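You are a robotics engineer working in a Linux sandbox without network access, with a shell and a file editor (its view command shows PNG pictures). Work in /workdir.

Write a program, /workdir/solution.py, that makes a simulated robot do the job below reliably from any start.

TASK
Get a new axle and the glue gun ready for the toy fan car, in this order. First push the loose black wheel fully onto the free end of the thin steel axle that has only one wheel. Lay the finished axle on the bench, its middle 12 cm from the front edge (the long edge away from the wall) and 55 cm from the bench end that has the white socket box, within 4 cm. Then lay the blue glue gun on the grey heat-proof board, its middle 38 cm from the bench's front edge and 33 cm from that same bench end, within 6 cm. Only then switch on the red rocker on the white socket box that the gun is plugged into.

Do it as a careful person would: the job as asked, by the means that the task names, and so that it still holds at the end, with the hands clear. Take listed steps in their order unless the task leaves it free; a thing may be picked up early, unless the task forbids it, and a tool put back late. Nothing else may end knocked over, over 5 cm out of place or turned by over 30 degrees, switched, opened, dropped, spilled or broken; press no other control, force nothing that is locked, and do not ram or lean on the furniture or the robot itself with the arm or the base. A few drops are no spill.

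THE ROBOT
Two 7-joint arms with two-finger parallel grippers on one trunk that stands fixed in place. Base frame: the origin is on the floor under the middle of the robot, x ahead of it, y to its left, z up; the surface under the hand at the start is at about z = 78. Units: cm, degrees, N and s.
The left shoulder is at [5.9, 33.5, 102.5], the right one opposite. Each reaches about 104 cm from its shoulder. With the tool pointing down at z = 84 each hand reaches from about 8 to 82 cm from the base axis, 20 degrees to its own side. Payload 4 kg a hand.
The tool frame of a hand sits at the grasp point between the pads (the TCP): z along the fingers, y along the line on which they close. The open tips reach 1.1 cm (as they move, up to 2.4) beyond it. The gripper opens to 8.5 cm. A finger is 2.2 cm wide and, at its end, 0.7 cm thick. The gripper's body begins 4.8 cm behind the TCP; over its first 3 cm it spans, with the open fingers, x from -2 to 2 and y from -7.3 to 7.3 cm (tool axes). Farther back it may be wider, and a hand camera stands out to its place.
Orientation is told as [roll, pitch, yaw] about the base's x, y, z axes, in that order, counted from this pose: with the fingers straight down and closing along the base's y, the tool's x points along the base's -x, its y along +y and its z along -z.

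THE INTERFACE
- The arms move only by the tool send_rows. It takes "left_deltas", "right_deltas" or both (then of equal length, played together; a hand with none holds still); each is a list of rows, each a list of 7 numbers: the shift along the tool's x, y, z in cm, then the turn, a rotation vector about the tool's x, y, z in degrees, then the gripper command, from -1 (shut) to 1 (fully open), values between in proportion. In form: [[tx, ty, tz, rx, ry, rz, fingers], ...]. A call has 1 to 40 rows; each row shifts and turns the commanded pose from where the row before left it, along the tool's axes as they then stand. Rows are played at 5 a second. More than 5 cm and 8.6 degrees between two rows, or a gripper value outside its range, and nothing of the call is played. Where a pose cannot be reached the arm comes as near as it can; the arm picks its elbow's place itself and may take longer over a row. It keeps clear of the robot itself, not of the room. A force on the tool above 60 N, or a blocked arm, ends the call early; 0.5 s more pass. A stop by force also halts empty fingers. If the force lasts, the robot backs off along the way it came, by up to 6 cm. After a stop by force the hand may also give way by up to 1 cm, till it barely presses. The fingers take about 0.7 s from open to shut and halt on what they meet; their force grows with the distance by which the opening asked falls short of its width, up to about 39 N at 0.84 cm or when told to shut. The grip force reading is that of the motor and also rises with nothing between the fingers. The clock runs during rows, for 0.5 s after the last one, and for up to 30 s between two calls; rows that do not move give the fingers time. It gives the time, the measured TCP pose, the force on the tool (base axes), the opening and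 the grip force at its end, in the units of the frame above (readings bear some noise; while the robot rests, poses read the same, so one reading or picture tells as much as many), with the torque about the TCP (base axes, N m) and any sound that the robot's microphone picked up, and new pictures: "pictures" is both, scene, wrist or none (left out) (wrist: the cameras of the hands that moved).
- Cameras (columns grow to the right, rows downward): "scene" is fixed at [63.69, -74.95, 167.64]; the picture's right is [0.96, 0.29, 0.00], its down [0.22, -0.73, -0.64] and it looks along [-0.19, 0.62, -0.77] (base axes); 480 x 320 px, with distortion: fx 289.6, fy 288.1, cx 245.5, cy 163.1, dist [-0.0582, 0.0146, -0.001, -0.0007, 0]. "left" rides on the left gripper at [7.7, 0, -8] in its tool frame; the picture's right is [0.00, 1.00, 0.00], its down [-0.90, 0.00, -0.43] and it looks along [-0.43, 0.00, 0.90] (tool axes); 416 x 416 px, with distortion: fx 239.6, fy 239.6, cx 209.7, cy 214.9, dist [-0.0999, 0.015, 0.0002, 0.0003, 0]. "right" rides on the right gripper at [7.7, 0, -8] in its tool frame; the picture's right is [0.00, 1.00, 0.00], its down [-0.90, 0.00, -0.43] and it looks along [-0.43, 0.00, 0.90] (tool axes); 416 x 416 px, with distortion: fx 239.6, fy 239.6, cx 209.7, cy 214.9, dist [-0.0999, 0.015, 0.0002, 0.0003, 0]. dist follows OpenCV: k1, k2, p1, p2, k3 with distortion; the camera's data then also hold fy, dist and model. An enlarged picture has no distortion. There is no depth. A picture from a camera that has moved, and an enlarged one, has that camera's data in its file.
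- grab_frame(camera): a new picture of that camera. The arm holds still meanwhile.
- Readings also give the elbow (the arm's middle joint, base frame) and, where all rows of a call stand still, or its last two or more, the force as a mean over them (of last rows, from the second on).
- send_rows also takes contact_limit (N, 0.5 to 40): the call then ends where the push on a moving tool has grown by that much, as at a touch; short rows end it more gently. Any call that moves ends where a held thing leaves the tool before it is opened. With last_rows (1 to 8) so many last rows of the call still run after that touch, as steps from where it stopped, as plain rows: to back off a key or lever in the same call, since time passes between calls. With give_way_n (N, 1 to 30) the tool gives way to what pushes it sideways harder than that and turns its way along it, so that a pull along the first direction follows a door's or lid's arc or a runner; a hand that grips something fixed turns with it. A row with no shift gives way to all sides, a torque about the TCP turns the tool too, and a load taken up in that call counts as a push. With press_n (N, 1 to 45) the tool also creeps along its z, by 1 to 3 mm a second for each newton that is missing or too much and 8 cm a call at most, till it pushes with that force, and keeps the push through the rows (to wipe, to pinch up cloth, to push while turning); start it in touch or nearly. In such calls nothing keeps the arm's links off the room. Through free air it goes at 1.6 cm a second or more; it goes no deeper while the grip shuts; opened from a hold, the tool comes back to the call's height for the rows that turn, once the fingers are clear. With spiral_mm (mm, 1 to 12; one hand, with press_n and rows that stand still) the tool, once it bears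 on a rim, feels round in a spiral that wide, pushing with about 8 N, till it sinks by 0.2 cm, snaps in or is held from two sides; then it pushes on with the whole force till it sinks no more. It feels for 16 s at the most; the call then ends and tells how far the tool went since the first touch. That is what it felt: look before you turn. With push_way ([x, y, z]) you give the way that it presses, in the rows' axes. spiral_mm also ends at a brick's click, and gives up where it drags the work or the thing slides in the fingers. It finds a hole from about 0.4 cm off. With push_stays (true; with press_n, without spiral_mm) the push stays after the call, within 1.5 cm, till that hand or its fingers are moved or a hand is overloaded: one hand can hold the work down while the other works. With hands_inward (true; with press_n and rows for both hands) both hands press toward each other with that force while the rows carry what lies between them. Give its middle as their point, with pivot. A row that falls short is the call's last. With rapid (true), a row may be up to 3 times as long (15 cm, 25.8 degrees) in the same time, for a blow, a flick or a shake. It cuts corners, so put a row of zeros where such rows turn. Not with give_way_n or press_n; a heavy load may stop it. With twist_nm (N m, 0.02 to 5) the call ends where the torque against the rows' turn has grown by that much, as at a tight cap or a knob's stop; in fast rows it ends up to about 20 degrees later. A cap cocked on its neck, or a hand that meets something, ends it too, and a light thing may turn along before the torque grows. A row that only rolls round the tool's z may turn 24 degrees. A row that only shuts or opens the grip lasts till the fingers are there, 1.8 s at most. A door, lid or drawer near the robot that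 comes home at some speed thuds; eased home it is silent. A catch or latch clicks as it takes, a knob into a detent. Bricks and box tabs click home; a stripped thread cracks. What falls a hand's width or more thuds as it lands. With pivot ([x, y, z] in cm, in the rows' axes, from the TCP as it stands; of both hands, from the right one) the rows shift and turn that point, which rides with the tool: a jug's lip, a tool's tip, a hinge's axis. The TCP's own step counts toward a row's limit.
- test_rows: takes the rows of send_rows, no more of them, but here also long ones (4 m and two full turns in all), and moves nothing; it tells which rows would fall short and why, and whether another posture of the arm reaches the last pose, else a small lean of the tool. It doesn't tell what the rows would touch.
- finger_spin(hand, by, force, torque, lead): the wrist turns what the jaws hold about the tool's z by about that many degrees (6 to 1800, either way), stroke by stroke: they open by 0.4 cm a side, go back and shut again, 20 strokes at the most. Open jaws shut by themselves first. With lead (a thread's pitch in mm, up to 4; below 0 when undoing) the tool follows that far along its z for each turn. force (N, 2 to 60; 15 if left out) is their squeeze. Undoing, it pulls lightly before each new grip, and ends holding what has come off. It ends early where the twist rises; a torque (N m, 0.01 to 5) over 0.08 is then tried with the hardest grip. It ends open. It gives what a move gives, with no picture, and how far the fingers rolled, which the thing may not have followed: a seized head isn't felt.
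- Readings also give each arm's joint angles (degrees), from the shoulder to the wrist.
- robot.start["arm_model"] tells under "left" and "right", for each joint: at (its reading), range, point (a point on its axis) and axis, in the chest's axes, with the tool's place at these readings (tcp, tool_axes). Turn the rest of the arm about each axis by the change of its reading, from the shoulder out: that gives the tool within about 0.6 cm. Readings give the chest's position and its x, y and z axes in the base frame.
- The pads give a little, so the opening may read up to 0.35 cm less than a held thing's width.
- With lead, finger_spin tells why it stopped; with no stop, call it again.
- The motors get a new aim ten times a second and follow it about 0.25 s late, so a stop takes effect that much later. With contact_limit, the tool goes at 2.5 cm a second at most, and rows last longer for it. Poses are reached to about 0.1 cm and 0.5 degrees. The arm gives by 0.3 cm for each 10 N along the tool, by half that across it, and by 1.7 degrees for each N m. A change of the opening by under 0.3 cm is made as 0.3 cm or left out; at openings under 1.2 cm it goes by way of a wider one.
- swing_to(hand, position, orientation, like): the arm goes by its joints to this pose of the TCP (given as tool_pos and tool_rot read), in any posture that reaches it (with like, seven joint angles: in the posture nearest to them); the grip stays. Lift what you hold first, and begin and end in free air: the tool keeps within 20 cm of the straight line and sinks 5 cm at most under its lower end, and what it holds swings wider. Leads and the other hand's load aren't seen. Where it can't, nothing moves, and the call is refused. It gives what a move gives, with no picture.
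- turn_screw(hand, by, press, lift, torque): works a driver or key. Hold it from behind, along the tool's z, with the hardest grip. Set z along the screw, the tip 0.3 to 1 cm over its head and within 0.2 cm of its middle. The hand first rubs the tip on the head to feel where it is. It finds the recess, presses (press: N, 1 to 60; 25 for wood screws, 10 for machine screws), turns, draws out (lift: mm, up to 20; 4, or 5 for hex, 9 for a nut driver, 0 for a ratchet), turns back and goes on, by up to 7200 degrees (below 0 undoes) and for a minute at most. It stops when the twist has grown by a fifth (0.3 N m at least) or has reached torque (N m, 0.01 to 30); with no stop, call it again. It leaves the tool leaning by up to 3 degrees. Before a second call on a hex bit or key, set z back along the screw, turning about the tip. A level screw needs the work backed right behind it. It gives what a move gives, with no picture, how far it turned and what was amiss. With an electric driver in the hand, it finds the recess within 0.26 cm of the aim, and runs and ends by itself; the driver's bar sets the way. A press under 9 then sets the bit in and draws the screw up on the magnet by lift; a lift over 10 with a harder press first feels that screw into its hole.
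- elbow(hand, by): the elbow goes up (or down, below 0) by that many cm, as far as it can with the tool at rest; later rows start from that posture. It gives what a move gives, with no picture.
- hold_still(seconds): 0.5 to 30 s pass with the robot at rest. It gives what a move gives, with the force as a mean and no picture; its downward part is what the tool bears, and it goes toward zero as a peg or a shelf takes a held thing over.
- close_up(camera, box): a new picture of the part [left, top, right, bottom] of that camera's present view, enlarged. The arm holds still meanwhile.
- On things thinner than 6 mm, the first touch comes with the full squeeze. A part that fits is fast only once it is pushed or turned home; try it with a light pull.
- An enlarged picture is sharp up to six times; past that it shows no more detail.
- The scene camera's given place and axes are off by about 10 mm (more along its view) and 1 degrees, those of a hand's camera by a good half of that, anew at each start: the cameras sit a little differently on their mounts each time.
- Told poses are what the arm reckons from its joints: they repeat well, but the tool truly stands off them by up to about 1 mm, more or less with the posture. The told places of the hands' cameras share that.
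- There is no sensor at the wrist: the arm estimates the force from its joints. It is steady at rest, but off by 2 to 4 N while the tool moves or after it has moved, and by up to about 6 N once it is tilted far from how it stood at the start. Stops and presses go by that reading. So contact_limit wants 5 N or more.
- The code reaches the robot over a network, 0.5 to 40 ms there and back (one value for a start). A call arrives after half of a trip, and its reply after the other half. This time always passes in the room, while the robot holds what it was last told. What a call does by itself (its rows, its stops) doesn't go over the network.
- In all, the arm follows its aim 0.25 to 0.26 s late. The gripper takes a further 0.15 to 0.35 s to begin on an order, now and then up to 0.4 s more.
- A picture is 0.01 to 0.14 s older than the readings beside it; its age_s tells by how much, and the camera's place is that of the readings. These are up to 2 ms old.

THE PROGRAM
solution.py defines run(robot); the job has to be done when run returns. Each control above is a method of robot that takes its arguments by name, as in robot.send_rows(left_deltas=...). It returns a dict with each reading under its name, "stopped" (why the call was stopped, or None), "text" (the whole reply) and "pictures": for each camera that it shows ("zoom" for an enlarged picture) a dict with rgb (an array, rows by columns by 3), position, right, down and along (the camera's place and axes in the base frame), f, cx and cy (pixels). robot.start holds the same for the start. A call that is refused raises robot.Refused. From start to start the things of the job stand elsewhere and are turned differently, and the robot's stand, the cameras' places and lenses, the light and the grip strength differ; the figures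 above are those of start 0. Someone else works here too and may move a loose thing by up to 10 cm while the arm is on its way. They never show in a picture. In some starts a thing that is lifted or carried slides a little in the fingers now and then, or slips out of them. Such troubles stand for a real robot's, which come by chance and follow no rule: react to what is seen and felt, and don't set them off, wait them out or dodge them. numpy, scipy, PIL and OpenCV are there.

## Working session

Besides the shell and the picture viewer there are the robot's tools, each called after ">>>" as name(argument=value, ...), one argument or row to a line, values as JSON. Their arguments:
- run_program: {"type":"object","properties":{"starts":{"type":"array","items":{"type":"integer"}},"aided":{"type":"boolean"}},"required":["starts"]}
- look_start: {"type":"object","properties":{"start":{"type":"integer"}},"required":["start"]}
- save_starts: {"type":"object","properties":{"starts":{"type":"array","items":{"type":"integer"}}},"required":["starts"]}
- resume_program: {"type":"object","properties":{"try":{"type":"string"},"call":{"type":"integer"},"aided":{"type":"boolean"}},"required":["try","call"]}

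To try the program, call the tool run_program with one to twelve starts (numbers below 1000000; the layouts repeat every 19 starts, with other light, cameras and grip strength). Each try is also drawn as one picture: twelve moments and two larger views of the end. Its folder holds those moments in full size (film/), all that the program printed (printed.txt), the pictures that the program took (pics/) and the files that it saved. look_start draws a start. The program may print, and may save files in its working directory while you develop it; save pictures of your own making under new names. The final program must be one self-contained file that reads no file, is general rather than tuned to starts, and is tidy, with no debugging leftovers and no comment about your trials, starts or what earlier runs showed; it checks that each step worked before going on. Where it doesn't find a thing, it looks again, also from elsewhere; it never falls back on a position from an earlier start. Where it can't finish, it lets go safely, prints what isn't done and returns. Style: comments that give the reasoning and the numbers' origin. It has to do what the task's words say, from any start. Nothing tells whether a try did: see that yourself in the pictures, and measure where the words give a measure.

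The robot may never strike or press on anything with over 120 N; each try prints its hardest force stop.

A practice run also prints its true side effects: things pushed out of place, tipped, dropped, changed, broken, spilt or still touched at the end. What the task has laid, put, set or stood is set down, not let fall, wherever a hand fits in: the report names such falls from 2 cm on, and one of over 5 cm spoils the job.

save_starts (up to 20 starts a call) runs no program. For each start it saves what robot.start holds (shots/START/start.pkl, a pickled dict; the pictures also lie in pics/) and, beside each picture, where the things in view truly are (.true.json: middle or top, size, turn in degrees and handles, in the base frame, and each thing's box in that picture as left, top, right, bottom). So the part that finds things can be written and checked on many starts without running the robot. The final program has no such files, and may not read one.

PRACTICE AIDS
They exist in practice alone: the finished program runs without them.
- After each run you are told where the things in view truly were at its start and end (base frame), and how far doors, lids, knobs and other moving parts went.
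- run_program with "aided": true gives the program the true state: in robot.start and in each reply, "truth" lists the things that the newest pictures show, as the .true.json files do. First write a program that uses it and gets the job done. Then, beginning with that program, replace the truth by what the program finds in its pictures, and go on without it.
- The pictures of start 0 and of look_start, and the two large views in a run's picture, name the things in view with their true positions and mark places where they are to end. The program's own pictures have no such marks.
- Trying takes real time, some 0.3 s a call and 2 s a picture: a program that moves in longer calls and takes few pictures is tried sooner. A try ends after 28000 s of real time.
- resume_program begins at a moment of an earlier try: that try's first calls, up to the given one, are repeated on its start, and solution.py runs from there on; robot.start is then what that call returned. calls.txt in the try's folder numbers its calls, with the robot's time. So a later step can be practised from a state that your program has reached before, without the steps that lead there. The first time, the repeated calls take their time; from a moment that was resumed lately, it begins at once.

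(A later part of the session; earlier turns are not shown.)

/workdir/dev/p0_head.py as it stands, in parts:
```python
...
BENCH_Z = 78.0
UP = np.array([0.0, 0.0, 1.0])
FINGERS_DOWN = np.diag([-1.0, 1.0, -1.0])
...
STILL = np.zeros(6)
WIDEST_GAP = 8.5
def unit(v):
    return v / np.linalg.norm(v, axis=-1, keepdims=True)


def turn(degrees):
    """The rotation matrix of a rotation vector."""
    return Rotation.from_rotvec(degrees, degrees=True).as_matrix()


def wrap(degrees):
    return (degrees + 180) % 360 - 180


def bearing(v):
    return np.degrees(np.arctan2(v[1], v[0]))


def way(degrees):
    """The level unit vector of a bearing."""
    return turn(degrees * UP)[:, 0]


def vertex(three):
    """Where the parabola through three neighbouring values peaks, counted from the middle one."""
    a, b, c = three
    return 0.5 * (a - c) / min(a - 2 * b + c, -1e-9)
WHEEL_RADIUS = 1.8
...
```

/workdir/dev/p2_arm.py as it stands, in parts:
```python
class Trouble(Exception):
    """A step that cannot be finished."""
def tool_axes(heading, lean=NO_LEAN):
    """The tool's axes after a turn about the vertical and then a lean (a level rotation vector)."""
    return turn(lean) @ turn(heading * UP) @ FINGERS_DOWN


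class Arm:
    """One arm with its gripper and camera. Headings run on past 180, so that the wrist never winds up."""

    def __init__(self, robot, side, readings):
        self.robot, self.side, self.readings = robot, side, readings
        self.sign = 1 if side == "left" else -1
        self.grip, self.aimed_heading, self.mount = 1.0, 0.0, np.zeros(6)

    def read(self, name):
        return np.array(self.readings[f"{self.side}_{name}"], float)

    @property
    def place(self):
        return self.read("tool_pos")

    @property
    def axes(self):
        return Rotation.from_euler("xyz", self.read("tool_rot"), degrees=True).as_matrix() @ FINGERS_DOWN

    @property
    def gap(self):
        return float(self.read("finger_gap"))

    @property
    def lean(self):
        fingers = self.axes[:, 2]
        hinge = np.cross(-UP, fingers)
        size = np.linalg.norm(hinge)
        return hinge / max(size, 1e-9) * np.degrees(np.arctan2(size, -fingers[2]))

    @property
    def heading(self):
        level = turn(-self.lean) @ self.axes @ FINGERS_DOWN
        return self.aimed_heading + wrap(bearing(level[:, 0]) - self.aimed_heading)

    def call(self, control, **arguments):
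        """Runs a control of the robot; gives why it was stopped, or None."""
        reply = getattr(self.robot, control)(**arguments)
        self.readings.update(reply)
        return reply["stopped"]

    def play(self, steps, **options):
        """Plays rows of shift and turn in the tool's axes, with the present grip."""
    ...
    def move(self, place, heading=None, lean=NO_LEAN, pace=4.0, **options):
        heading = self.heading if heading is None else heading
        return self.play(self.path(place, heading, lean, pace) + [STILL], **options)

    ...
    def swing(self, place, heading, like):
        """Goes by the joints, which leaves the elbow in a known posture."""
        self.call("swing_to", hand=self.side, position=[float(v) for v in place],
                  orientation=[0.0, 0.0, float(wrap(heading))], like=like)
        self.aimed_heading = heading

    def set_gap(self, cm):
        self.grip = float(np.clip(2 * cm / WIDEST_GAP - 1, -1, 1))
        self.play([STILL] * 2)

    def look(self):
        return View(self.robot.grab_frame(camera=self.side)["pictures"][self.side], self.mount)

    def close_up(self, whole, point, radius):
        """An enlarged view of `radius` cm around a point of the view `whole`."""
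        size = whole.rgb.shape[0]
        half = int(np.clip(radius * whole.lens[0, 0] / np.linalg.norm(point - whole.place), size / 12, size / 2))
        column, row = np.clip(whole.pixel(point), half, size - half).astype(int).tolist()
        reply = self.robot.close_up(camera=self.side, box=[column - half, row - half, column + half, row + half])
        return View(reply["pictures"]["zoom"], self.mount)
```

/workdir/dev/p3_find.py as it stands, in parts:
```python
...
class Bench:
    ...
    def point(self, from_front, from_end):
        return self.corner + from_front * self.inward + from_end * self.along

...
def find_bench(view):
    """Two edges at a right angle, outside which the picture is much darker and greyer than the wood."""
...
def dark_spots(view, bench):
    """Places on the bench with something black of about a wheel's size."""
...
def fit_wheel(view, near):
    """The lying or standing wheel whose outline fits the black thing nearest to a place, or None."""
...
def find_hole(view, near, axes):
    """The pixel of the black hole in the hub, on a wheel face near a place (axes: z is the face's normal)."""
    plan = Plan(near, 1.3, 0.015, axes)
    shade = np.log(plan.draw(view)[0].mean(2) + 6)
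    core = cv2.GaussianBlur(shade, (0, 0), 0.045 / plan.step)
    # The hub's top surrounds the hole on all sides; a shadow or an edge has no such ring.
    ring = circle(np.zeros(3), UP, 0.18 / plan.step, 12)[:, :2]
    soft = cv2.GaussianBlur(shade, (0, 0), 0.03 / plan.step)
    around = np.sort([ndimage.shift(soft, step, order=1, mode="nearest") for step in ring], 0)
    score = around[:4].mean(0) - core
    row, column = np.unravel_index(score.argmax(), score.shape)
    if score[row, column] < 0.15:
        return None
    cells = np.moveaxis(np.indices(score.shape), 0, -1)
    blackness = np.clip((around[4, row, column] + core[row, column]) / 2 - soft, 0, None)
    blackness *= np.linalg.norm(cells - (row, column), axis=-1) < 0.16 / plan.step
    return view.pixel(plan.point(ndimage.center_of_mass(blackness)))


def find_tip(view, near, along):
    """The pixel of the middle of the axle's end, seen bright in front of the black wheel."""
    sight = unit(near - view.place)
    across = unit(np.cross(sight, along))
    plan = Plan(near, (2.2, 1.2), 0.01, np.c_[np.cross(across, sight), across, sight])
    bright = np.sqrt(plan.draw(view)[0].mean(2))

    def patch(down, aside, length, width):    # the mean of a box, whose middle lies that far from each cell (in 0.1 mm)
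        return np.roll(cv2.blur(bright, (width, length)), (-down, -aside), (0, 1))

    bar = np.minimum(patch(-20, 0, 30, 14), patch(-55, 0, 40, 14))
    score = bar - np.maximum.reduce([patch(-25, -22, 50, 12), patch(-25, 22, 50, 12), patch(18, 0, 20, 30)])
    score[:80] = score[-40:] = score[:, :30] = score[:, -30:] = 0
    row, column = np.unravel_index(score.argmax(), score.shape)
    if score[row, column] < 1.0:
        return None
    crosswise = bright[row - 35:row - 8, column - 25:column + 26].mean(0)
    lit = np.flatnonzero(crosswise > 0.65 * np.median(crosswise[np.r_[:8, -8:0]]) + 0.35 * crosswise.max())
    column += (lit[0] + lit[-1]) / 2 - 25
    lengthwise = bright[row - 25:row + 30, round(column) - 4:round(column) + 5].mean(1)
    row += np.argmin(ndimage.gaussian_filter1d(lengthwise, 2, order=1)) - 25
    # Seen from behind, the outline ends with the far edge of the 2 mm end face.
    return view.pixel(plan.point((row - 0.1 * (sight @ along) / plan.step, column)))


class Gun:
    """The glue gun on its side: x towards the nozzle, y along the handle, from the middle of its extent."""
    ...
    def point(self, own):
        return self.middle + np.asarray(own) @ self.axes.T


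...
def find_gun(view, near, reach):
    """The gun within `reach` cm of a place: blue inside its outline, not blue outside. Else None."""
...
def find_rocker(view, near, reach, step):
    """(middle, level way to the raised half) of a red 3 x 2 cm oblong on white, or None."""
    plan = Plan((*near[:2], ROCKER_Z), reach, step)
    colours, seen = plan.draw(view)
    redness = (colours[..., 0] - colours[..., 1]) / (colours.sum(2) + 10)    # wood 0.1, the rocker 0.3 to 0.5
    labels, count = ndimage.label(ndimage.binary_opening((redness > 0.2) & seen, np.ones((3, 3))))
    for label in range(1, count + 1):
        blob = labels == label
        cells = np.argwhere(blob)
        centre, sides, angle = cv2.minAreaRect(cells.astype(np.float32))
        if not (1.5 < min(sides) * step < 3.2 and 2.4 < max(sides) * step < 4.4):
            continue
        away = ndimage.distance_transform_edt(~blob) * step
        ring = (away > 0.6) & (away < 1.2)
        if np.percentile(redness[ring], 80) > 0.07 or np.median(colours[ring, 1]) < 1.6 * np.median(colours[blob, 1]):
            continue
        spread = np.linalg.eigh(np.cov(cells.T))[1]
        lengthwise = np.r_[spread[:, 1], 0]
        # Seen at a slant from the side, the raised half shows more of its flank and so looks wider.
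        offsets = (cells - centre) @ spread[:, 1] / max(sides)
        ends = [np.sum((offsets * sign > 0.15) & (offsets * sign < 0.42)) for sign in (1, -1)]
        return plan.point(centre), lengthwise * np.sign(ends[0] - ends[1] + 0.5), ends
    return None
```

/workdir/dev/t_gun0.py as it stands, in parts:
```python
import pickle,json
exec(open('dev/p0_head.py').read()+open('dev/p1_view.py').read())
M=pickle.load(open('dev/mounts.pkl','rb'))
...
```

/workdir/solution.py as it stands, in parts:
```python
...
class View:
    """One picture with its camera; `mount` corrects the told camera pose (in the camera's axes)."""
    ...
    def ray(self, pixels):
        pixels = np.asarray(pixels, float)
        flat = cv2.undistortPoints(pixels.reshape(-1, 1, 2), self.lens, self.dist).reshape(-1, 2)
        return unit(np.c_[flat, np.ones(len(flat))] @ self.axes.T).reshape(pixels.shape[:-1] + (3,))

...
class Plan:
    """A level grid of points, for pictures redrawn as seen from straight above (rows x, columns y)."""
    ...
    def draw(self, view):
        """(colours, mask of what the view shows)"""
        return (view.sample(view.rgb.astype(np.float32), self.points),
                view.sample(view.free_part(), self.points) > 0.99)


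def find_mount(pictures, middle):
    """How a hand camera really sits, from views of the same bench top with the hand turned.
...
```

View /workdir/dev/v.png

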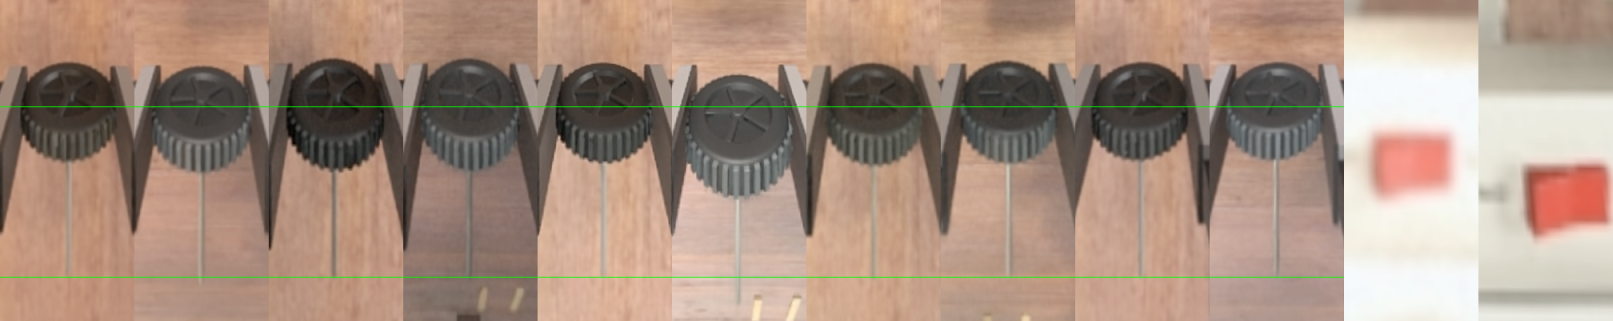

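```bash
cd /workdir && python3 - <<'E'
s=open('dev/p3_find.py').read()
s=s.replace("(redness > 0.2) & seen","(redness > 0.15) & seen")
s=s.replace('''        spread = np.linalg.eigh(np.cov(cells.T))[1]
        lengthwise = np.r_[spread[:, 1], 0]
''','''        lengthwise = way(angle if sides[0] > sides[1] else angle + 90)
''').replace("offsets = (cells - centre) @ spread[:, 1] / max(sides)","offsets = (cells - centre) @ lengthwise[:2] / max(sides)").replace("lengthwise * np.sign(ends[0] - ends[1] + 0.5), ends","lengthwise * np.sign(ends[0] - ends[1] + 0.5)")
s=s.replace("plan = Plan(near, 1.3, 0.015, axes)","plan = Plan(near, 1.9, 0.015, axes)")
s=s.replace('''def find_tip(''','''def find_held_wheel(view, near, axes):
    """The pixel of the middle of the wheel between the fingers, seen against the wood, or None."""
    sight = unit(near - view.place)
    plan = Plan(near, (3.6, 0.5), 0.02, np.c_[np.cross(axes[:, 1], sight), axes[:, 1], sight])
    colours = plan.draw(view)[0]
    # Medians across the strip pass over the axle. Both ends of the strip show wood.
    red, warmth = np.median(colours[..., 0], 1), np.median(colours[..., 0] - colours[..., 2], 1)
    wood = np.r_[:25, -25:0]
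    tyre = red / np.median(red[wood]) + warmth / max(np.median(warmth[wood]), 10) < 1.1
    labels, count = ndimage.label(ndimage.binary_closing(tyre, np.ones(15)))
    rows = max((np.flatnonzero(labels == label) for label in range(1, count + 1)), key=len, default=[])
    if not 2.0 < len(rows) * plan.step < 4.4:
        return None
    return view.pixel(plan.point((rows.mean(), (plan.shape[1] - 1) / 2)))


def find_tip(''')
open('dev/p3_find.py','w').write(s)

s=open('dev/p2_arm.py').read()
a=s.index('    @property\n    def lean'); b=s.index('    def call(')
s=s[:a]+'''    @property
    def heading(self):
        return heading_and_lean(self.axes, self.aimed_heading)[0]

    @property
    def lean(self):
        return heading_and_lean(self.axes, self.aimed_heading)[1]

    def to_base(self, own):
        return self.place + self.axes @ own

    def to_own(self, point):
        return (point - self.place) @ self.axes

'''+s[b:]
s=s.replace('''class Arm:''','''def heading_and_lean(axes, near_heading):
    """The reverse of tool_axes."""
    lean = swing_between(-UP, axes[:, 2])
    level = turn(-lean) @ axes @ FINGERS_DOWN
    return near_heading + wrap(bearing(level[:, 0]) - near_heading), lean


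class Arm:''')
s=s.replace('''    def look(self):''','''    def park(self):
        self.move(PARK * (1, self.sign, 1), 60 * self.sign)

    def reaches(self, place, axes):
        return np.linalg.norm(place - WRIST_TO_TCP * axes[:, 2] - SHOULDER * (1, self.sign, 1)) < WRIST_REACH

    def look(self):''')
open('dev/p2_arm.py','w').write(s)
s=open('dev/p0_head.py').read()
s=s.replace('''def vertex(''','''def swing_between(first, second):
    """The rotation vector of the shortest turn from one unit vector to another."""
    hinge = np.cross(first, second)
    size = np.linalg.norm(hinge)
    return hinge / max(size, 1e-9) * np.degrees(np.arctan2(size, first @ second))


def vertex(''')
s+='''PARK = np.array([34.0, 32.0, 108.0])
SHOULDER = np.array([5.9, 33.5, 102.5])
WRIST_TO_TCP = 31.0
WRIST_REACH = 72.3
READY_JOINTS = [-20, 15, -45, 92, 12, 84, 120]
FINGERTIP = 2.25
AXLE_LENGTH = 6.4
RECESS_DEPTH = 0.33
HOLE_DEPTH = 0.5
AXLE_GOAL = 12, 55
GUN_GOAL = 38, 33
GUN_GRASP = np.array([-4.0, 2.0])
GUN_EXTREMES = np.array([(-13.0, -5.8), (7.0, -5.9), (5.8, -1.6), (-5.5, 7.5), (-6.8, -7.0)])
JOIN_PLACE = np.array([37.0, 2.0, 81.5])
JOIN_WAY = turn([-22, 0, 0]) @ (0, -1, 0)
'''
open('dev/p0_head.py','w').write(s)
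E
cat > dev/p4_join.py <<'E'


# ---------------------------------------------------------------- pushing the wheel on

class Lost(Exception):
    """A held thing has left the fingers."""


def holds_wheel(arm):
    return 3.2 < arm.gap < 3.9


class Joint:
    """The axle in the holder's fingers and the loose wheel in the pusher's, face to face.

    All is measured in the holder's camera, so its mounting error drops out, and is then kept in each
    hand's own axes, so that the arms' readings tell at any time where the tip stands to the hole.
    """

    def __init__(self, holder, pusher):
        self.holder, self.pusher = holder, pusher
        self.centre = np.array([0, 0, 1.3])
        self.tip = self.centre - (AXLE_LENGTH, 0, 0)
        self.hole = np.array([0, 0, FINGERTIP + 0.2])
        self.normal = UP
        self.rest = np.zeros(3)

    def check_hands(self):
        if not (holds_wheel(self.holder) and holds_wheel(self.pusher)):
            raise Lost

    def offset(self):
        """The tip from the hole in the pusher's axes: x and y across the face, z the gap (below 0 inside)."""
        return self.pusher.to_own(self.holder.to_base(self.tip)) - self.hole

    def forces(self):
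        return (self.holder.read("force") - self.pusher.read("force")) / 2

    def push(self):
        """The force between the parts. Each arm's estimate has its own offset; the mean of both is steadier."""
        return (self.forces() - self.rest) @ self.pusher.axes[:, 2]

    def step(self, by, pace=0.1):
        count = int(np.ceil(max(np.linalg.norm(by) / pace, 1)))
        self.pusher.play([np.r_[np.divide(by, count), 0, 0, 0]] * count + [STILL] * 2)
        self.check_hands()
        log('   step', np.array(by), 'off', self.offset(), 'push', round(self.push(), 1), (self.forces() - self.rest) @ self.pusher.axes)  #DBG

    def bring(self, wanted, within):
        """The joints stick by up to 1 mm, so what the readings show to be missing is added again."""
        for _ in range(5):
            missing = self.offset() - wanted
            if np.linalg.norm(missing[:2]) < within and abs(missing[2]) < 0.1:
                return
            self.step(missing, pace=0.5)

    def face_each_other(self, gap):
        """Turns the axle into JOIN_WAY and sets the wheel square before its tip."""
        axes = tool_axes(270)
        axes = turn(swing_between(axes @ unit(self.tip - self.centre), JOIN_WAY)) @ axes
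        self.holder.move(JOIN_PLACE - axes @ self.centre, *heading_and_lean(axes, 270), pace=3)
        self.square_up(gap)

    def square_up(self, gap):
        along = self.holder.axes @ unit(self.tip - self.centre)
        axes = tool_axes(-90, swing_between(-UP, -JOIN_WAY))
        axes = turn(swing_between(axes @ self.normal, -along)) @ axes
        place = self.holder.to_base(self.tip) + gap * along - axes @ self.hole
        self.pusher.move(place, *heading_and_lean(axes, -90), pace=3)
        self.check_hands()

    def sight_hole(self, whole):
        """(close view, the hole's ray as a start and a way in the pusher's axes)"""
        near = self.pusher.to_base(self.hole)
        view = self.holder.close_up(whole, near, 2.6)
        pixel = find_hole(view, near, self.pusher.axes)
        if pixel is None:
            return view, None
        return view, (self.pusher.to_own(view.place), view.ray(pixel) @ self.pusher.axes)

    def touch(self, across, deepest):
        """Creeps on, keeping the offset across the face, till the parts bear on each other with about 3 N."""
        self.rest = self.forces()
        while self.offset()[2] > deepest:
            if self.push() > 2.5:
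                return True
            self.step(np.r_[0.5 * (self.offset()[:2] - across) * (self.push() < 1.5), 0.12])
        return False

    def measure(self):
        """Finds the tip, the hole and the axle's way. False if a picture or the touch does not make sense."""
        holder = self.holder
        eye = holder.to_own(holder.look().place)
        # With the wheel 2.5 cm behind the tip as the camera sees it, the bright steel shows against black.
        behind = 2.5 * unit(self.tip - eye) @ holder.axes.T @ self.pusher.axes
        self.bring((0, 0.72, 0) - behind, 0.2)
        whole = holder.look()
        view, first = self.sight_hole(whole)
        tip = find_tip(view, holder.to_base(self.tip), holder.axes @ unit(self.tip - self.centre))
        held = holder.close_up(whole, holder.to_base(self.centre), 4.2)
        centre = find_held_wheel(held, holder.to_base(self.centre), holder.axes)
        if first is None or tip is None or centre is None:
            log('unseen', first, tip, centre)  #DBG
            return False
        tip_ray, centre_ray = view.ray(tip) @ holder.axes, held.ray(centre) @ holder.axes
        self.hole = cut(*first, self.hole, UP)
        self.centre = cut(eye, centre_ray, self.centre, UP)
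        self.tip = cut(eye, tip_ray, self.centre - (AXLE_LENGTH, 0, 0), (1, 0, 0))
        log('seen: hole', self.hole, 'tip', self.tip, 'centre', self.centre)  #DBG

        # One camera gives no depth. A touch on the flat floor between hub and tyre does, beside the hub.
        for _ in range(2):
            self.bring((0, -0.72, 1.2), 0.1)
            if not self.touch((0, -0.72), -1.8):
                return False
            second = self.sight_hole(holder.look())[1]
            if second is None:
                return False
            hole, apart = crossing(first, second)
            log('crossing', hole, apart)  #DBG
            if apart > 0.08 or np.linalg.norm(hole - self.hole) > 1.8:
                return False
            self.hole = cut(*second, hole, UP)
            floor = holder.to_own(self.pusher.to_base(self.hole - RECESS_DEPTH * self.normal))
            self.tip = cut(eye, tip_ray, floor, holder.axes.T @ self.pusher.axes @ self.normal)
            on_floor = 0.42 < np.linalg.norm(self.offset()[:2]) < 1.05
            log('touched: hole', self.hole, 'tip', self.tip, 'off', self.offset())  #DBG
            self.step((0, 0, -1.2), pace=0.3)
            if on_floor:
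                # The wheel's middle lies on its ray, an axle's length from the tip.
                along = (self.tip - eye) @ centre_ray
                beside = np.linalg.norm(self.tip - eye - along * centre_ray)
                self.centre = eye + centre_ray * (along - np.sqrt(max(AXLE_LENGTH ** 2 - beside ** 2, 0)))
                log('centre', self.centre, 'way', unit(self.tip - self.centre))  #DBG
                return True
        return False

    def thread(self):
        """Gets the tip into the hole's mouth.

        The play is under 0.2 mm, less than the arms can aim, so the hub is rubbed over the tip in a fine
        spiral with about 3 N; more would drag the parts round in the fingers.
        """
        self.square_up(0.8)
        self.bring((0, 0, 0.2), 0.04)
        if not self.touch((0, 0), -0.2):
            return True
        start, at = self.offset(), np.zeros(2)
        angles = np.radians(np.arange(0, 360 * 12, 30))
        spiral = (0.02 + 0.018 * angles / (2 * np.pi))[:, None] * np.c_[np.cos(angles), np.sin(angles)]
        for turn_of_it in np.split(spiral, 12):
            if self.offset()[2] < -0.13:
                break
            self.pusher.play([np.r_[s, 0, 0, 0, 0] for s in np.diff(np.vstack([at, turn_of_it]), axis=0)])
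            at = turn_of_it[-1]
            self.check_hands()
            log('   rub', at, self.offset(), round(self.push(), 1))  #DBG
        # Takes the spiral's sideways pull off again.
        self.step(np.r_[(start - self.offset())[:2] - at, 0])
        return self.offset()[2] < -0.13 and np.linalg.norm(self.offset()[:2]) < 0.25

    def ease(self, force):
        """Goes on or back till the push is `force`; the two arms together give about 0.9 mm per newton."""
        for _ in range(14):
            missing = force - self.push()
            if abs(missing) < 1.2 or not -0.8 < self.offset()[2] < -0.1:
                return
            self.step((0, 0, np.clip(0.08 * missing, -0.6, 0.4)))

    def press_home(self):
        """A firm push, then a light pull, which only a wheel that is home withstands."""
        self.ease(27)
        self.ease(-5)
        fast = self.offset()[2] < 0.09 - HOLE_DEPTH
        self.ease(0)
        return fast


def cut(start, direction, point, normal):
    """Where a ray meets a plane."""
    return start + direction * ((point - start) @ normal) / (direction @ normal)


def crossing(first, second):
    """(where two rays come closest, how far apart they pass)"""
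    (a, u), (b, v) = first, second
    s, t = np.linalg.lstsq(np.c_[u, -v], b - a, rcond=None)[0]
    return (a + s * u + b + t * v) / 2, np.linalg.norm(a + s * u - b - t * v)
E
cat > dev/p5_job.py <<'E'


# ---------------------------------------------------------------- the job

def survey(arm):
    """Calibrates the arm's camera over the bench and gives its highest view."""
    for farther in (0, 5):
        pictures = []
        for x, y, z, heading in ((30, 22, 110, 0), (38, 10, 96, 0), (42, 14, 98, 180), (38, 8, 95, 90)):
            arm.move((x + farther, arm.sign * y, z), arm.sign * heading)
            pictures.append(arm.look().picture)
        mount = find_mount(pictures, (40 + farther, arm.sign * 12))
        log('mount', mount)  #DBG
        if mount is not None:
            arm.mount = mount
            break
    return View(pictures[0], arm.mount)


def seek_bench(arm, view):
    for place in ((25, 28, 116), (36, 14, 116), None):
        bench = find_bench(view)
        # The right end is the one with the socket box.
        rocker = bench and find_rocker(view, bench.point(42, 20), 28, 0.15)
        if rocker:
            return bench, rocker[0]
        if place:
            arm.move(place, 0)
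            view = arm.look()
    raise Trouble("the bench's edges or the socket box were not found")


def seek_wheel(arm, bench, with_axle, near):
    """Looks the front half of the bench over for the loose wheel or the one on the axle."""
    for aside in (0, -22, 22, -44):
        arm.move((bench.point(13, 0)[0], np.clip(near[1] + aside, -50, 20), 106), 20 * arm.sign)
        view = arm.look()
        spots = [spot for spot in dark_spots(view, bench) if bench.measure(spot)[0] < 34]
        for spot in sorted(spots, key=lambda spot: np.linalg.norm(spot - near))[:4]:
            wheel = fit_wheel(arm.close_up(view, spot, 8), spot)
            if wheel and wheel.has_axle == with_axle:
                return wheel
    raise Trouble("the axle was not found" if with_axle else "the loose wheel was not found")


def grip_heading(arm, wheel):
    """A lying wheel can be taken from any side; a standing one across its tread, the axle in the camera's view."""
    if wheel.lying:
        return 90 * arm.sign
    return 165 * arm.sign + wrap(bearing(wheel.axis) - 165 * arm.sign)


def pick_wheel(arm, bench, with_axle, near):
    """Takes a wheel by its tread and lifts it clear of the bench."""
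    wheel = None
    for _ in range(8):
        arm.set_gap(WIDEST_GAP)
        wheel = wheel or seek_wheel(arm, bench, with_axle, near)
        near, heading = wheel.centre, grip_heading(arm, wheel)
        arm.move((*near[:2], BENCH_Z + 7), heading)
        # It may have been moved meanwhile, so it is looked at again from just above.
        wheel = fit_wheel(arm.close_up(arm.look(), near + 2 * wheel.has_axle * wheel.axis, 6), near)
        log('wheel', near, wheel and (wheel.centre, wheel.axis, wheel.has_axle))  #DBG
        if wheel is None or wheel.has_axle != with_axle:
            wheel = None
            continue
        if np.linalg.norm(wheel.centre - near) > 1 or abs(wrap(grip_heading(arm, wheel) - heading)) > 8:
            continue
        heading += wrap(grip_heading(arm, wheel) - heading)
        place = np.r_[wheel.centre[:2], BENCH_Z + FINGERTIP + 0.2 if wheel.lying else wheel.centre[2] + 1.3]
        arm.grip = 0.25
        arm.move(place + 3.5 * UP, heading)
        if not arm.move(place, heading, pace=0.5, contact_limit=8):
            arm.set_gap(0)
            if holds_wheel(arm):
                arm.move(place + 2.5 * UP, heading, pace=1)
                if holds_wheel(arm):
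                    return
        log('missed', arm.gap, arm.readings['stopped'])  #DBG
        let_go(arm)
        wheel = None
    raise Trouble("a wheel could not be picked up")


def let_go(arm):
    """Opens just enough to come free, and draws back along the fingers."""
    arm.set_gap(min(max(arm.gap, 3) + 1.8, WIDEST_GAP))
    arm.move(arm.place - 6 * arm.axes[:, 2], lean=arm.lean, pace=1.5)


def assemble(left, right, bench):
    """Ends with the finished axle in the left hand; gives the joint, which knows how it lies there."""
    for _ in range(5):
        try:
            if not holds_wheel(right):
                pick_wheel(right, bench, False, bench.point(10, 45))
                right.move((36, -30, BENCH_Z + 5), -90, pace=3)
            if not holds_wheel(left):
                pick_wheel(left, bench, True, bench.point(10, 35))
                left.move(JOIN_PLACE + 1.5 * UP, 270, pace=3)
            joint = Joint(left, right)
            joint.face_each_other(7)
            joint.square_up(3)
            truths(left, right)  #DBG
            if joint.measure() and joint.thread() and joint.press_home():
                truths(left, right)  #DBG
                let_go(right)
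                right.park()
                return joint
            truths(left, right)  #DBG
            joint.step((0, 0, -3), pace=0.3)
        except Lost:
            raise Trouble("dropped")
    raise Trouble("the wheel could not be pushed on")


def lay_axle(arm, bench, centre, along):
    """Sets the axle down level; `centre` is the held wheel's middle and `along` the axle's way, in the hand."""
    axes = tool_axes(270)
    axes = turn(swing_between(axes @ along, way(270))) @ axes
    heading, lean = heading_and_lean(axes, 270)
    place = bench.point(*AXLE_GOAL) + WHEEL_RADIUS * UP - axes @ (centre + AXLE_LENGTH / 2 * along)
    arm.move(place + 1.8 * UP, heading, lean, pace=2)
    arm.move(place - 0.3 * UP, heading, lean, pace=0.15, contact_limit=5)
    log('laid', arm.place - place, arm.readings['stopped'])  #DBG
    let_go(arm)


def see_axle(arm, near):
    """The two wheels of the finished axle near a place, or None."""
    view = arm.close_up(arm.look(), near, 7)
    first = fit_wheel(view, near + WHEEL_RADIUS * UP - AXLE_LENGTH / 2 * way(arm.heading))
    if not (first and first.has_axle):
        return None
    second = fit_wheel(view, first.centre + AXLE_LENGTH * first.axis)
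    return second and (first, second)


def seek_gun(arm, bench):
    for from_front, from_end in ((45, 62), (30, 45), (45, 80), (45, 40), (25, 75)):
        arm.move(bench.point(from_front, from_end) + 28 * UP, -10, (0, -15, 0))
        gun = find_gun(arm.look(), bench.point(from_front + 5, from_end), 28)
        if gun:
            return gun
    raise Trouble("the glue gun was not found")


def gun_grip(arm, gun):
    """(place, heading, lean) for the handle below the trigger, leaning out no more than the reach needs."""
    handle = np.r_[gun.point(GUN_GRASP)[:2], BENCH_Z + 1.3]
    heading = -130 + (gun.angle + 90 + 130 + 90) % 180 - 90
    outward = unit((handle - SHOULDER * (1, arm.sign, 1)) * (1, 1, 0))
    for degrees in range(40):
        lean = degrees * np.cross(outward, UP)
        axes = tool_axes(heading, lean)
        # The lowest corner of the half-open fingertips stays 2 mm over the bench.
        place = handle - 1.1 * axes[:, 2]
        place[2] = BENCH_Z + 0.2 + 2.9 * abs(axes[2, 1]) + 1.1 * abs(axes[2, 0]) - 2.2 * axes[2, 2]
        if arm.reaches(place, axes):
            return place, heading, lean
    raise Trouble("the glue gun lies out of reach")


def holds_gun(arm):
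    return 2.0 < arm.gap < 3.4


def pick_gun(arm, bench):
    """Takes the gun by its handle; gives it as it lay."""
    gun = None
    for _ in range(8):
        arm.set_gap(WIDEST_GAP)
        gun = gun or seek_gun(arm, bench)
        place, heading, lean = gun_grip(arm, gun)
        fingers = tool_axes(heading, lean)[:, 2]
        arm.move(place - 11 * fingers, heading, lean)
        before, gun = gun, find_gun(arm.look(), gun.middle, 12)
        log('gun', before.middle, before.angle, gun and (gun.middle, gun.angle, gun.side), heading, lean)  #DBG
        if gun is None or np.linalg.norm(gun.middle - before.middle) > 1.5 or abs(wrap(gun.angle - before.angle)) > 8:
            continue
        place, near_heading, lean = gun_grip(arm, gun)
        heading += (near_heading - heading + 90) % 180 - 90
        arm.move(place - 4 * fingers, heading, lean)
        still = find_gun(arm.look(), gun.middle, 3)
        if still is None or np.linalg.norm(still.point(GUN_GRASP) - gun.point(GUN_GRASP)) > 1.2:
            log('gun moved?', still and still.middle)  #DBG
        arm.set_gap(4.6)
        if not arm.move(place, heading, lean, pace=0.5, contact_limit=10):
            arm.set_gap(0)
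            if holds_gun(arm):
                return gun
        log('missed gun', arm.gap, arm.readings['stopped'])  #DBG
        let_go(arm)
        gun = None
    raise Trouble("the glue gun could not be picked up")


def gun_rest(arm, bench, gun, rocker):
    """(place, heading, lean) of the hand that lays the gun flat at its goal, with the least turn."""
    handle = np.r_[gun.point(GUN_GRASP)[:2], BENCH_Z + 1.3]
    in_hand = arm.to_own(handle)
    # The flat pads have turned the handle's sides parallel to them: level pads make a level gun.
    closing = arm.axes[:, 1]
    levelled = turn(swing_between(closing, unit(closing * (1, 1, 0)))) @ arm.axes
    goal = bench.point(*GUN_GOAL)
    nearer = unit((SHOULDER * (1, arm.sign, 1) - goal) * (1, 1, 0))
    choices = [(by, shift) for by in range(-180, 181, 10) for shift in (0, 1, 2)]
    for by, shift in sorted(choices, key=lambda choice: abs(choice[0]) + 25 * choice[1]):
        laid = Gun(goal + shift * nearer + 1.3 * UP, gun.angle + by, gun.side)
        axes = turn(by * UP) @ levelled
        place = laid.point(GUN_GRASP) - axes @ in_hand
        heading, lean = heading_and_lean(axes, arm.heading + by)
        # The socket box reaches 4.5 cm to either side of its rocker.
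        clear = bench.measure(laid.point(GUN_EXTREMES))[1].min() > bench.measure(rocker)[1] + 6
        if clear and -290 < heading < 0 and arm.reaches(place + 4 * UP, axes):
            log('rest', by, shift, heading, lean)  #DBG
            return place, heading, lean
    raise Trouble("the gun's goal is out of reach")


def move_gun(arm, bench, rocker):
    goal = bench.point(*GUN_GOAL)
    for _ in range(5):
        gun = pick_gun(arm, bench)
        place, heading, lean = gun_rest(arm, bench, gun, rocker)
        # Low, but over the tray of glue sticks. It is turned only near the board, away from taller things.
        lifted = arm.place + 4.5 * UP - 1.5 * unit(arm.place * (1, 1, 0))
        legs = ((lifted, arm.heading, arm.lean, 1), ((lifted + place + 4 * UP) / 2, arm.heading, arm.lean / 2, 2),
                (place + 4 * UP, heading, lean, 2))
        for leg in legs:
            if holds_gun(arm):
                arm.move(*leg)
        if holds_gun(arm):
            arm.move(place - 1.5 * UP, heading, lean, pace=0.3, contact_limit=6)
        log('gun set', arm.place - place, arm.gap, arm.readings['stopped'])  #DBG
        let_go(arm)
        arm.set_gap(WIDEST_GAP)
        arm.move(arm.place - 8 * arm.axes[:, 2] - 5 * unit(arm.place * (1, 1, 0)), lean=arm.lean)
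        gun = find_gun(arm.look(), goal, 10)
        log('gun lies', gun and gun.middle - goal)  #DBG
        if gun and np.linalg.norm((gun.middle - goal)[:2]) < 4:
            return
    raise Trouble("the glue gun could not be laid on the board")


def see_rocker(arm, bench, near):
    """(middle, way to the raised half), from the bench's front, where the rocker shows its flank."""
    arm.set_gap(WIDEST_GAP)
    for back in (2, 5, -1):
        arm.move(near - back * bench.inward + 12 * UP, bearing(bench.inward))
        view = arm.look()
        rough = find_rocker(view, near, 12, 0.1)
        rocker = rough and find_rocker(arm.close_up(view, rough[0], 4), rough[0], 3.4, 0.03)
        if rocker:
            return rocker
    raise Trouble("the red rocker was not found")


def switch_on(arm, bench, near):
    """Presses the raised half down with the shut fingertips; then the other half must stand up."""
    middle, on_side = see_rocker(arm, bench, near)
    for force in (10, 16, 24):
        arm.set_gap(0)
        over = middle + 1.0 * on_side + FINGERTIP * UP
        arm.move(over + 2.5 * UP, bearing(on_side) % 180)
        arm.move(over - 1.2 * UP, pace=0.15, contact_limit=force)
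        log('pressed', arm.place, middle, on_side, [l for l in arm.readings['text'].split('\n') if 'heard' in l])  #DBG
        arm.move(over + 4 * UP, pace=1.5)
        middle, raised = see_rocker(arm, bench, middle)
        if raised @ on_side < 0:
            return
    raise Trouble("the rocker did not switch")


def run(robot):
    readings = dict(robot.start)
    left, right = Arm(robot, "left", readings), Arm(robot, "right", readings)
    try:
        for arm in (right, left):
            arm.swing(PARK * (1, arm.sign, 1), 30 * arm.sign, READY_JOINTS)
        bench, rocker = seek_bench(left, survey(left))
        log('bench', bench.corner, bearing(bench.inward), rocker)  #DBG
        left.park()
        survey(right)
        joint = assemble(left, right, bench)
        lay_axle(left, bench, joint.centre, unit(joint.tip - joint.centre))
        left.set_gap(WIDEST_GAP)
        wheels = see_axle(left, bench.point(*AXLE_GOAL))
        log('axle', wheels and ([w.centre for w in wheels], np.linalg.norm(wheels[0].centre - wheels[1].centre)))  #DBG
        left.park()
        move_gun(right, bench, rocker)
        right.park()
        switch_on(left, bench, rocker)
        left.park()
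    except Trouble as trouble:
        print("Not done:", trouble)
E
cat > dev/dbg.py <<'E'


import pickle
DATA, LOG = [], []
np.set_printoptions(precision=2, suppress=True, linewidth=200, legacy='1.25')
def log(*a):
    s = ' '.join(str(x) for x in a).replace('array', ''); LOG.append(f"{RD[0]['time'] if RD else 0:6.1f} {s}")
RD = []
def truths(left, right):
    if 'truth' not in left.robot.start: return
    for t in left.robot.grab_frame(camera='left').get('truth', []):
        if t['name'].startswith('big'):
            a = left if 'set' in t['name'] else right
            log('  TRUE', t['name'], a.to_own(np.array(t['centre'])), 'yaw', t['yaw'], 'tilt', t['tilt'], 'hand lean', a.lean, a.read('joint angles').round())
def _keeping(f, kind):
    def g(self, *a, **k):
        v = f(self, *a, **k); DATA.append(dict(v.picture, tag=self.side[0] + kind, mount=self.mount, read={k: x for k, x in self.readings.items() if k.startswith(('left', 'right', 'time'))})); log('pic', len(DATA) - 1, DATA[-1]['tag']); return v
    return g
Arm.look = _keeping(Arm.look, ''); Arm.close_up = _keeping(Arm.close_up, 'z')
_call = Arm.call
def _c(self, control, **k):
    if not RD: RD.append(self.readings)
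    s = _call(self, control, **k)
    extra = [l for l in self.readings['text'].split('\n') if l.startswith(('heard', 'stopped', 'row', 'short', 'note')) or 'short' in l]
    if extra: log('   !', self.side, extra)
    return s
Arm.call = _c
_run = run
def run(robot):
    try: _run(robot)
    finally:
        pickle.dump(DATA, open('data.pkl', 'wb')); open('log.txt', 'w').write('\n'.join(LOG) + '\n')
E
cat > dev/build.sh <<'E'
#!/bin/bash
# build.sh [final]
cd /workdir
if [ "$1" = final ]; then cat dev/p[0-9]_*.py | grep -v '#DBG' > solution.py; else cat dev/p[0-9]_*.py dev/dbg.py > solution.py; fi
python3 -m py_compile solution.py && (python3 -m pyflakes solution.py 2>/dev/null; wc -l solution.py); rm -rf __pycache__
E
chmod +x dev/build.sh; dev/build.sh
```

```text
1115 solution.py
```

>>> run_program(
  starts=[0,3],
  aided=true,
)

```text
start 0: the program ran to its end; ended at 413 s after 283 calls; force stops 0; side effects: wheel set is still touched; wheel set/wheel is still touched; picture: runs/015_start0/film.png
truly, at the start (base frame, cm): big wheel set middle [34.8, 5.0, 79.8], turned -90.0 degrees; bench front strip top [34.0, -35.0, 78.0], turned -90.0 degrees; hot glue gun middle [75.0, -30.2, 79.3], turned -39.0 degrees; grey heat-proof board top [59.0, 7.0, 78.0], turned -90.0 degrees; red socket switch middle [64.4, 25.0, 81.3], turned to -11.0 degrees (shut -11.0, open 11.0); lolly stick offcut middle [52.5, 18.0, 78.1], turned -40.0 degrees; offcut tin middle [53.5, 31.0, 79.4], turned -84.0 degrees; lolly stick offcut middle [54.5, 29.5, 78.2], turned -120.0 degrees; big pull-off wheel middle [29.0, -7.0, 78.5], turned -90.0 degrees; lolly stick offcut middle [52.2, 33.0, 78.2], turned -70.0 degrees; lolly stick offcut middle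 [55.0, 32.5, 78.2], turned -85.0 degrees; glue gun plug middle [72.0, 24.3, 82.4], turned 0.0 degrees
truly, at the end (base frame, cm): big wheel set middle [37.0, -0.6, 82.7], turned -180.0 degrees; bench front strip top [34.0, -35.0, 78.0], turned -90.0 degrees; hot glue gun middle [75.0, -30.2, 79.3], turned -39.0 degrees; grey heat-proof board top [59.0, 7.0, 78.0], turned -90.0 degrees; red socket switch middle [64.4, 25.0, 81.3], turned to -11.0 degrees (shut -11.0, open 11.0); big pull-off wheel middle [37.1, -7.3, 85.7], turned -93.0 degrees; lolly stick offcut middle [52.5, 18.0, 78.1], turned -40.0 degrees; wired rocker switch middle [57.7, -28.2, 78.7], turned -151.0 degrees; battery clip middle [55.3, -35.1, 80.6], turned -139.0 degrees; offcut tin middle [53.5, 31.0, 79.4], turned -84.0 degrees; front car wheels middle [55.4, -36.3, 79.4], turned to -0.1 degrees (shut 0.0, open 360.0); loaded glue stick middle [65.5, -30.0, 79.4], slid to 0.0 (shut 0.0, open 7.4); fan car middle [57.4, -38.3, 82.0], turned -139.0 degrees; rear car wheels middle [58.4, -38.9, 79.8], turned to -0.1 degrees (shut 0.0, open 360.0); pink car propeller middle [61.0, -40.9, 83.1], turned to -0.0 degrees (shut 0.0, open 360.0); glue stick tray middle [77.5, -2.5, 78.9], turned -90.0 degrees
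truly, parts that move: red socket switch turns from -11 (shut) to 11 (open) degrees: -11 at the start, -11 to -11 on the way, -11 at the end; front car wheels turns from 0 (shut) to 360 (open) degrees: -0.1 at the start, -0.1 to -0.1 on the way, -0.1 at the end; wired switch rocker turns from -12 (shut) to 12 (open) degrees: -12 at the start, -12 to -12 on the way, -12 at the end; pink car propeller turns from 0 (shut) to 360 (open) degrees: -0 at the start, -0 to -0 on the way, -0 at the end; rear car wheels turns from 0 (shut) to 360 (open) degrees: -0.1 at the start, -0.1 to -0.1 on the way, -0.1 at the end; loaded glue stick slides from 0 (shut) to 74 (open) mm: 0 at the start, 0 to 0 on the way, 0 at the end; glue gun trigger turns from 0 (shut) to 26 (open) degrees: -0 at the start, -0 to -0 on the way, -0 at the end
Not done: the wheel could not be pushed on

start 3: the program ran to its end; ended at 405 s after 285 calls; force stops 0; side effects: wheel set is still touched; wheel set/wheel is still touched; picture: runs/015_start3/film.png
truly, at the start (base frame, cm): big wheel set middle [39.8, 10.0, 79.8], turned -90.0 degrees; bench front strip top [39.0, -30.0, 78.0], turned -90.0 degrees; hot glue gun middle [77.0, -19.9, 79.3], turned 179.0 degrees; grey heat-proof board top [64.0, 12.0, 78.0], turned -90.0 degrees; red socket switch middle [69.4, 30.0, 81.3], turned to -11.0 degrees (shut -11.0, open 11.0); big pull-off wheel middle [34.0, -2.0, 78.5], turned -90.0 degrees; battery clip middle [60.2, -30.1, 80.6], turned -139.0 degrees; wired switch rocker middle [62.6, -23.0, 79.3], turned to -12.0 degrees (shut -12.0, open 12.0); lolly stick offcut middle [57.5, 23.0, 78.1], turned -40.0 degrees; wired rocker switch middle [62.7, -23.2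, 78.7], turned -151.0 degrees; red motor wire middle [63.7, -28.4, 81.0]; front car wheels middle [60.4, -31.3, 79.4], turned to -0.1 degrees (shut 0.0, open 360.0); fan car middle [62.4, -33.3, 82.0], turned -139.0 degrees; offcut tin middle [58.5, 36.0, 79.4], turned -84.0 degrees; lolly stick offcut middle [59.5, 34.4, 78.2], turned -120.0 degrees; lolly stick offcut middle [57.2, 37.9, 78.2], turned -70.0 degrees
truly, at the end (base frame, cm): big wheel set middle [37.0, -0.7, 82.7], turned 180.0 degrees; hot glue gun middle [77.0, -19.9, 79.3], turned 179.0 degrees; grey heat-proof board top [64.0, 12.0, 78.0], turned -90.0 degrees; red socket switch middle [69.4, 30.0, 81.3], turned to -11.0 degrees (shut -11.0, open 11.0); big pull-off wheel middle [36.9, -7.8, 85.4], turned -89.0 degrees; lolly stick offcut middle [57.5, 23.0, 78.1], turned -40.0 degrees; wired rocker switch middle [62.7, -23.2, 78.7], turned -151.0 degrees; battery clip middle [60.2, -30.1, 80.6], turned -139.0 degrees; front car wheels middle [60.4, -31.3, 79.4], turned to -0.1 degrees (shut 0.0, open 360.0); fan car middle [62.4, -33.3, 82.0], turned -139.0 degrees; rear car wheels middle [63.4, -33.9, 79.8], turned to -0.1 degrees (shut 0.0, open 360.0); lolly stick offcut middle [59.5, 34.4, 78.2], turned -120.0 degrees; pink car propeller middle [66.0, -35.9, 83.1], turned to -0.0 degrees (shut 0.0, open 360.0); offcut tin middle [58.5, 36.0, 79.4], turned -84.0 degrees; lolly stick offcut middle [57.2, 37.9, 78.2], turned -70.0 degrees; lolly stick middle [45.0, -50.0, 78.1], turned -90.0 degrees
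truly, parts that move: red socket switch turns from -11 (shut) to 11 (open) degrees: -11 at the start, -11 to -11 on the way, -11 at the end; wired switch rocker turns from -12 (shut) to 12 (open) degrees: -12 at the start, -12 to -12 on the way, -12 at the end; front car wheels turns from 0 (shut) to 360 (open) degrees: -0.1 at the start, -0.1 to -0.1 on the way, -0.1 at the end; pink car propeller turns from 0 (shut) to 360 (open) degrees: -0 at the start, -0 to -0 on the way, -0 at the end; rear car wheels turns from 0 (shut) to 360 (open) degrees: -0.1 at the start, -0.1 to -0.1 on the way, -0.1 at the end; glue gun wire stand turns from -18 (shut) to 50 (open) degrees: 0 at the start, 0 to 0 on the way, 0 at the end; glue gun trigger turns from 0 (shut) to 26 (open) degrees: -0 at the start, -0 to -0 on the way, -0 at the end
Not done: the wheel could not be pushed on
```

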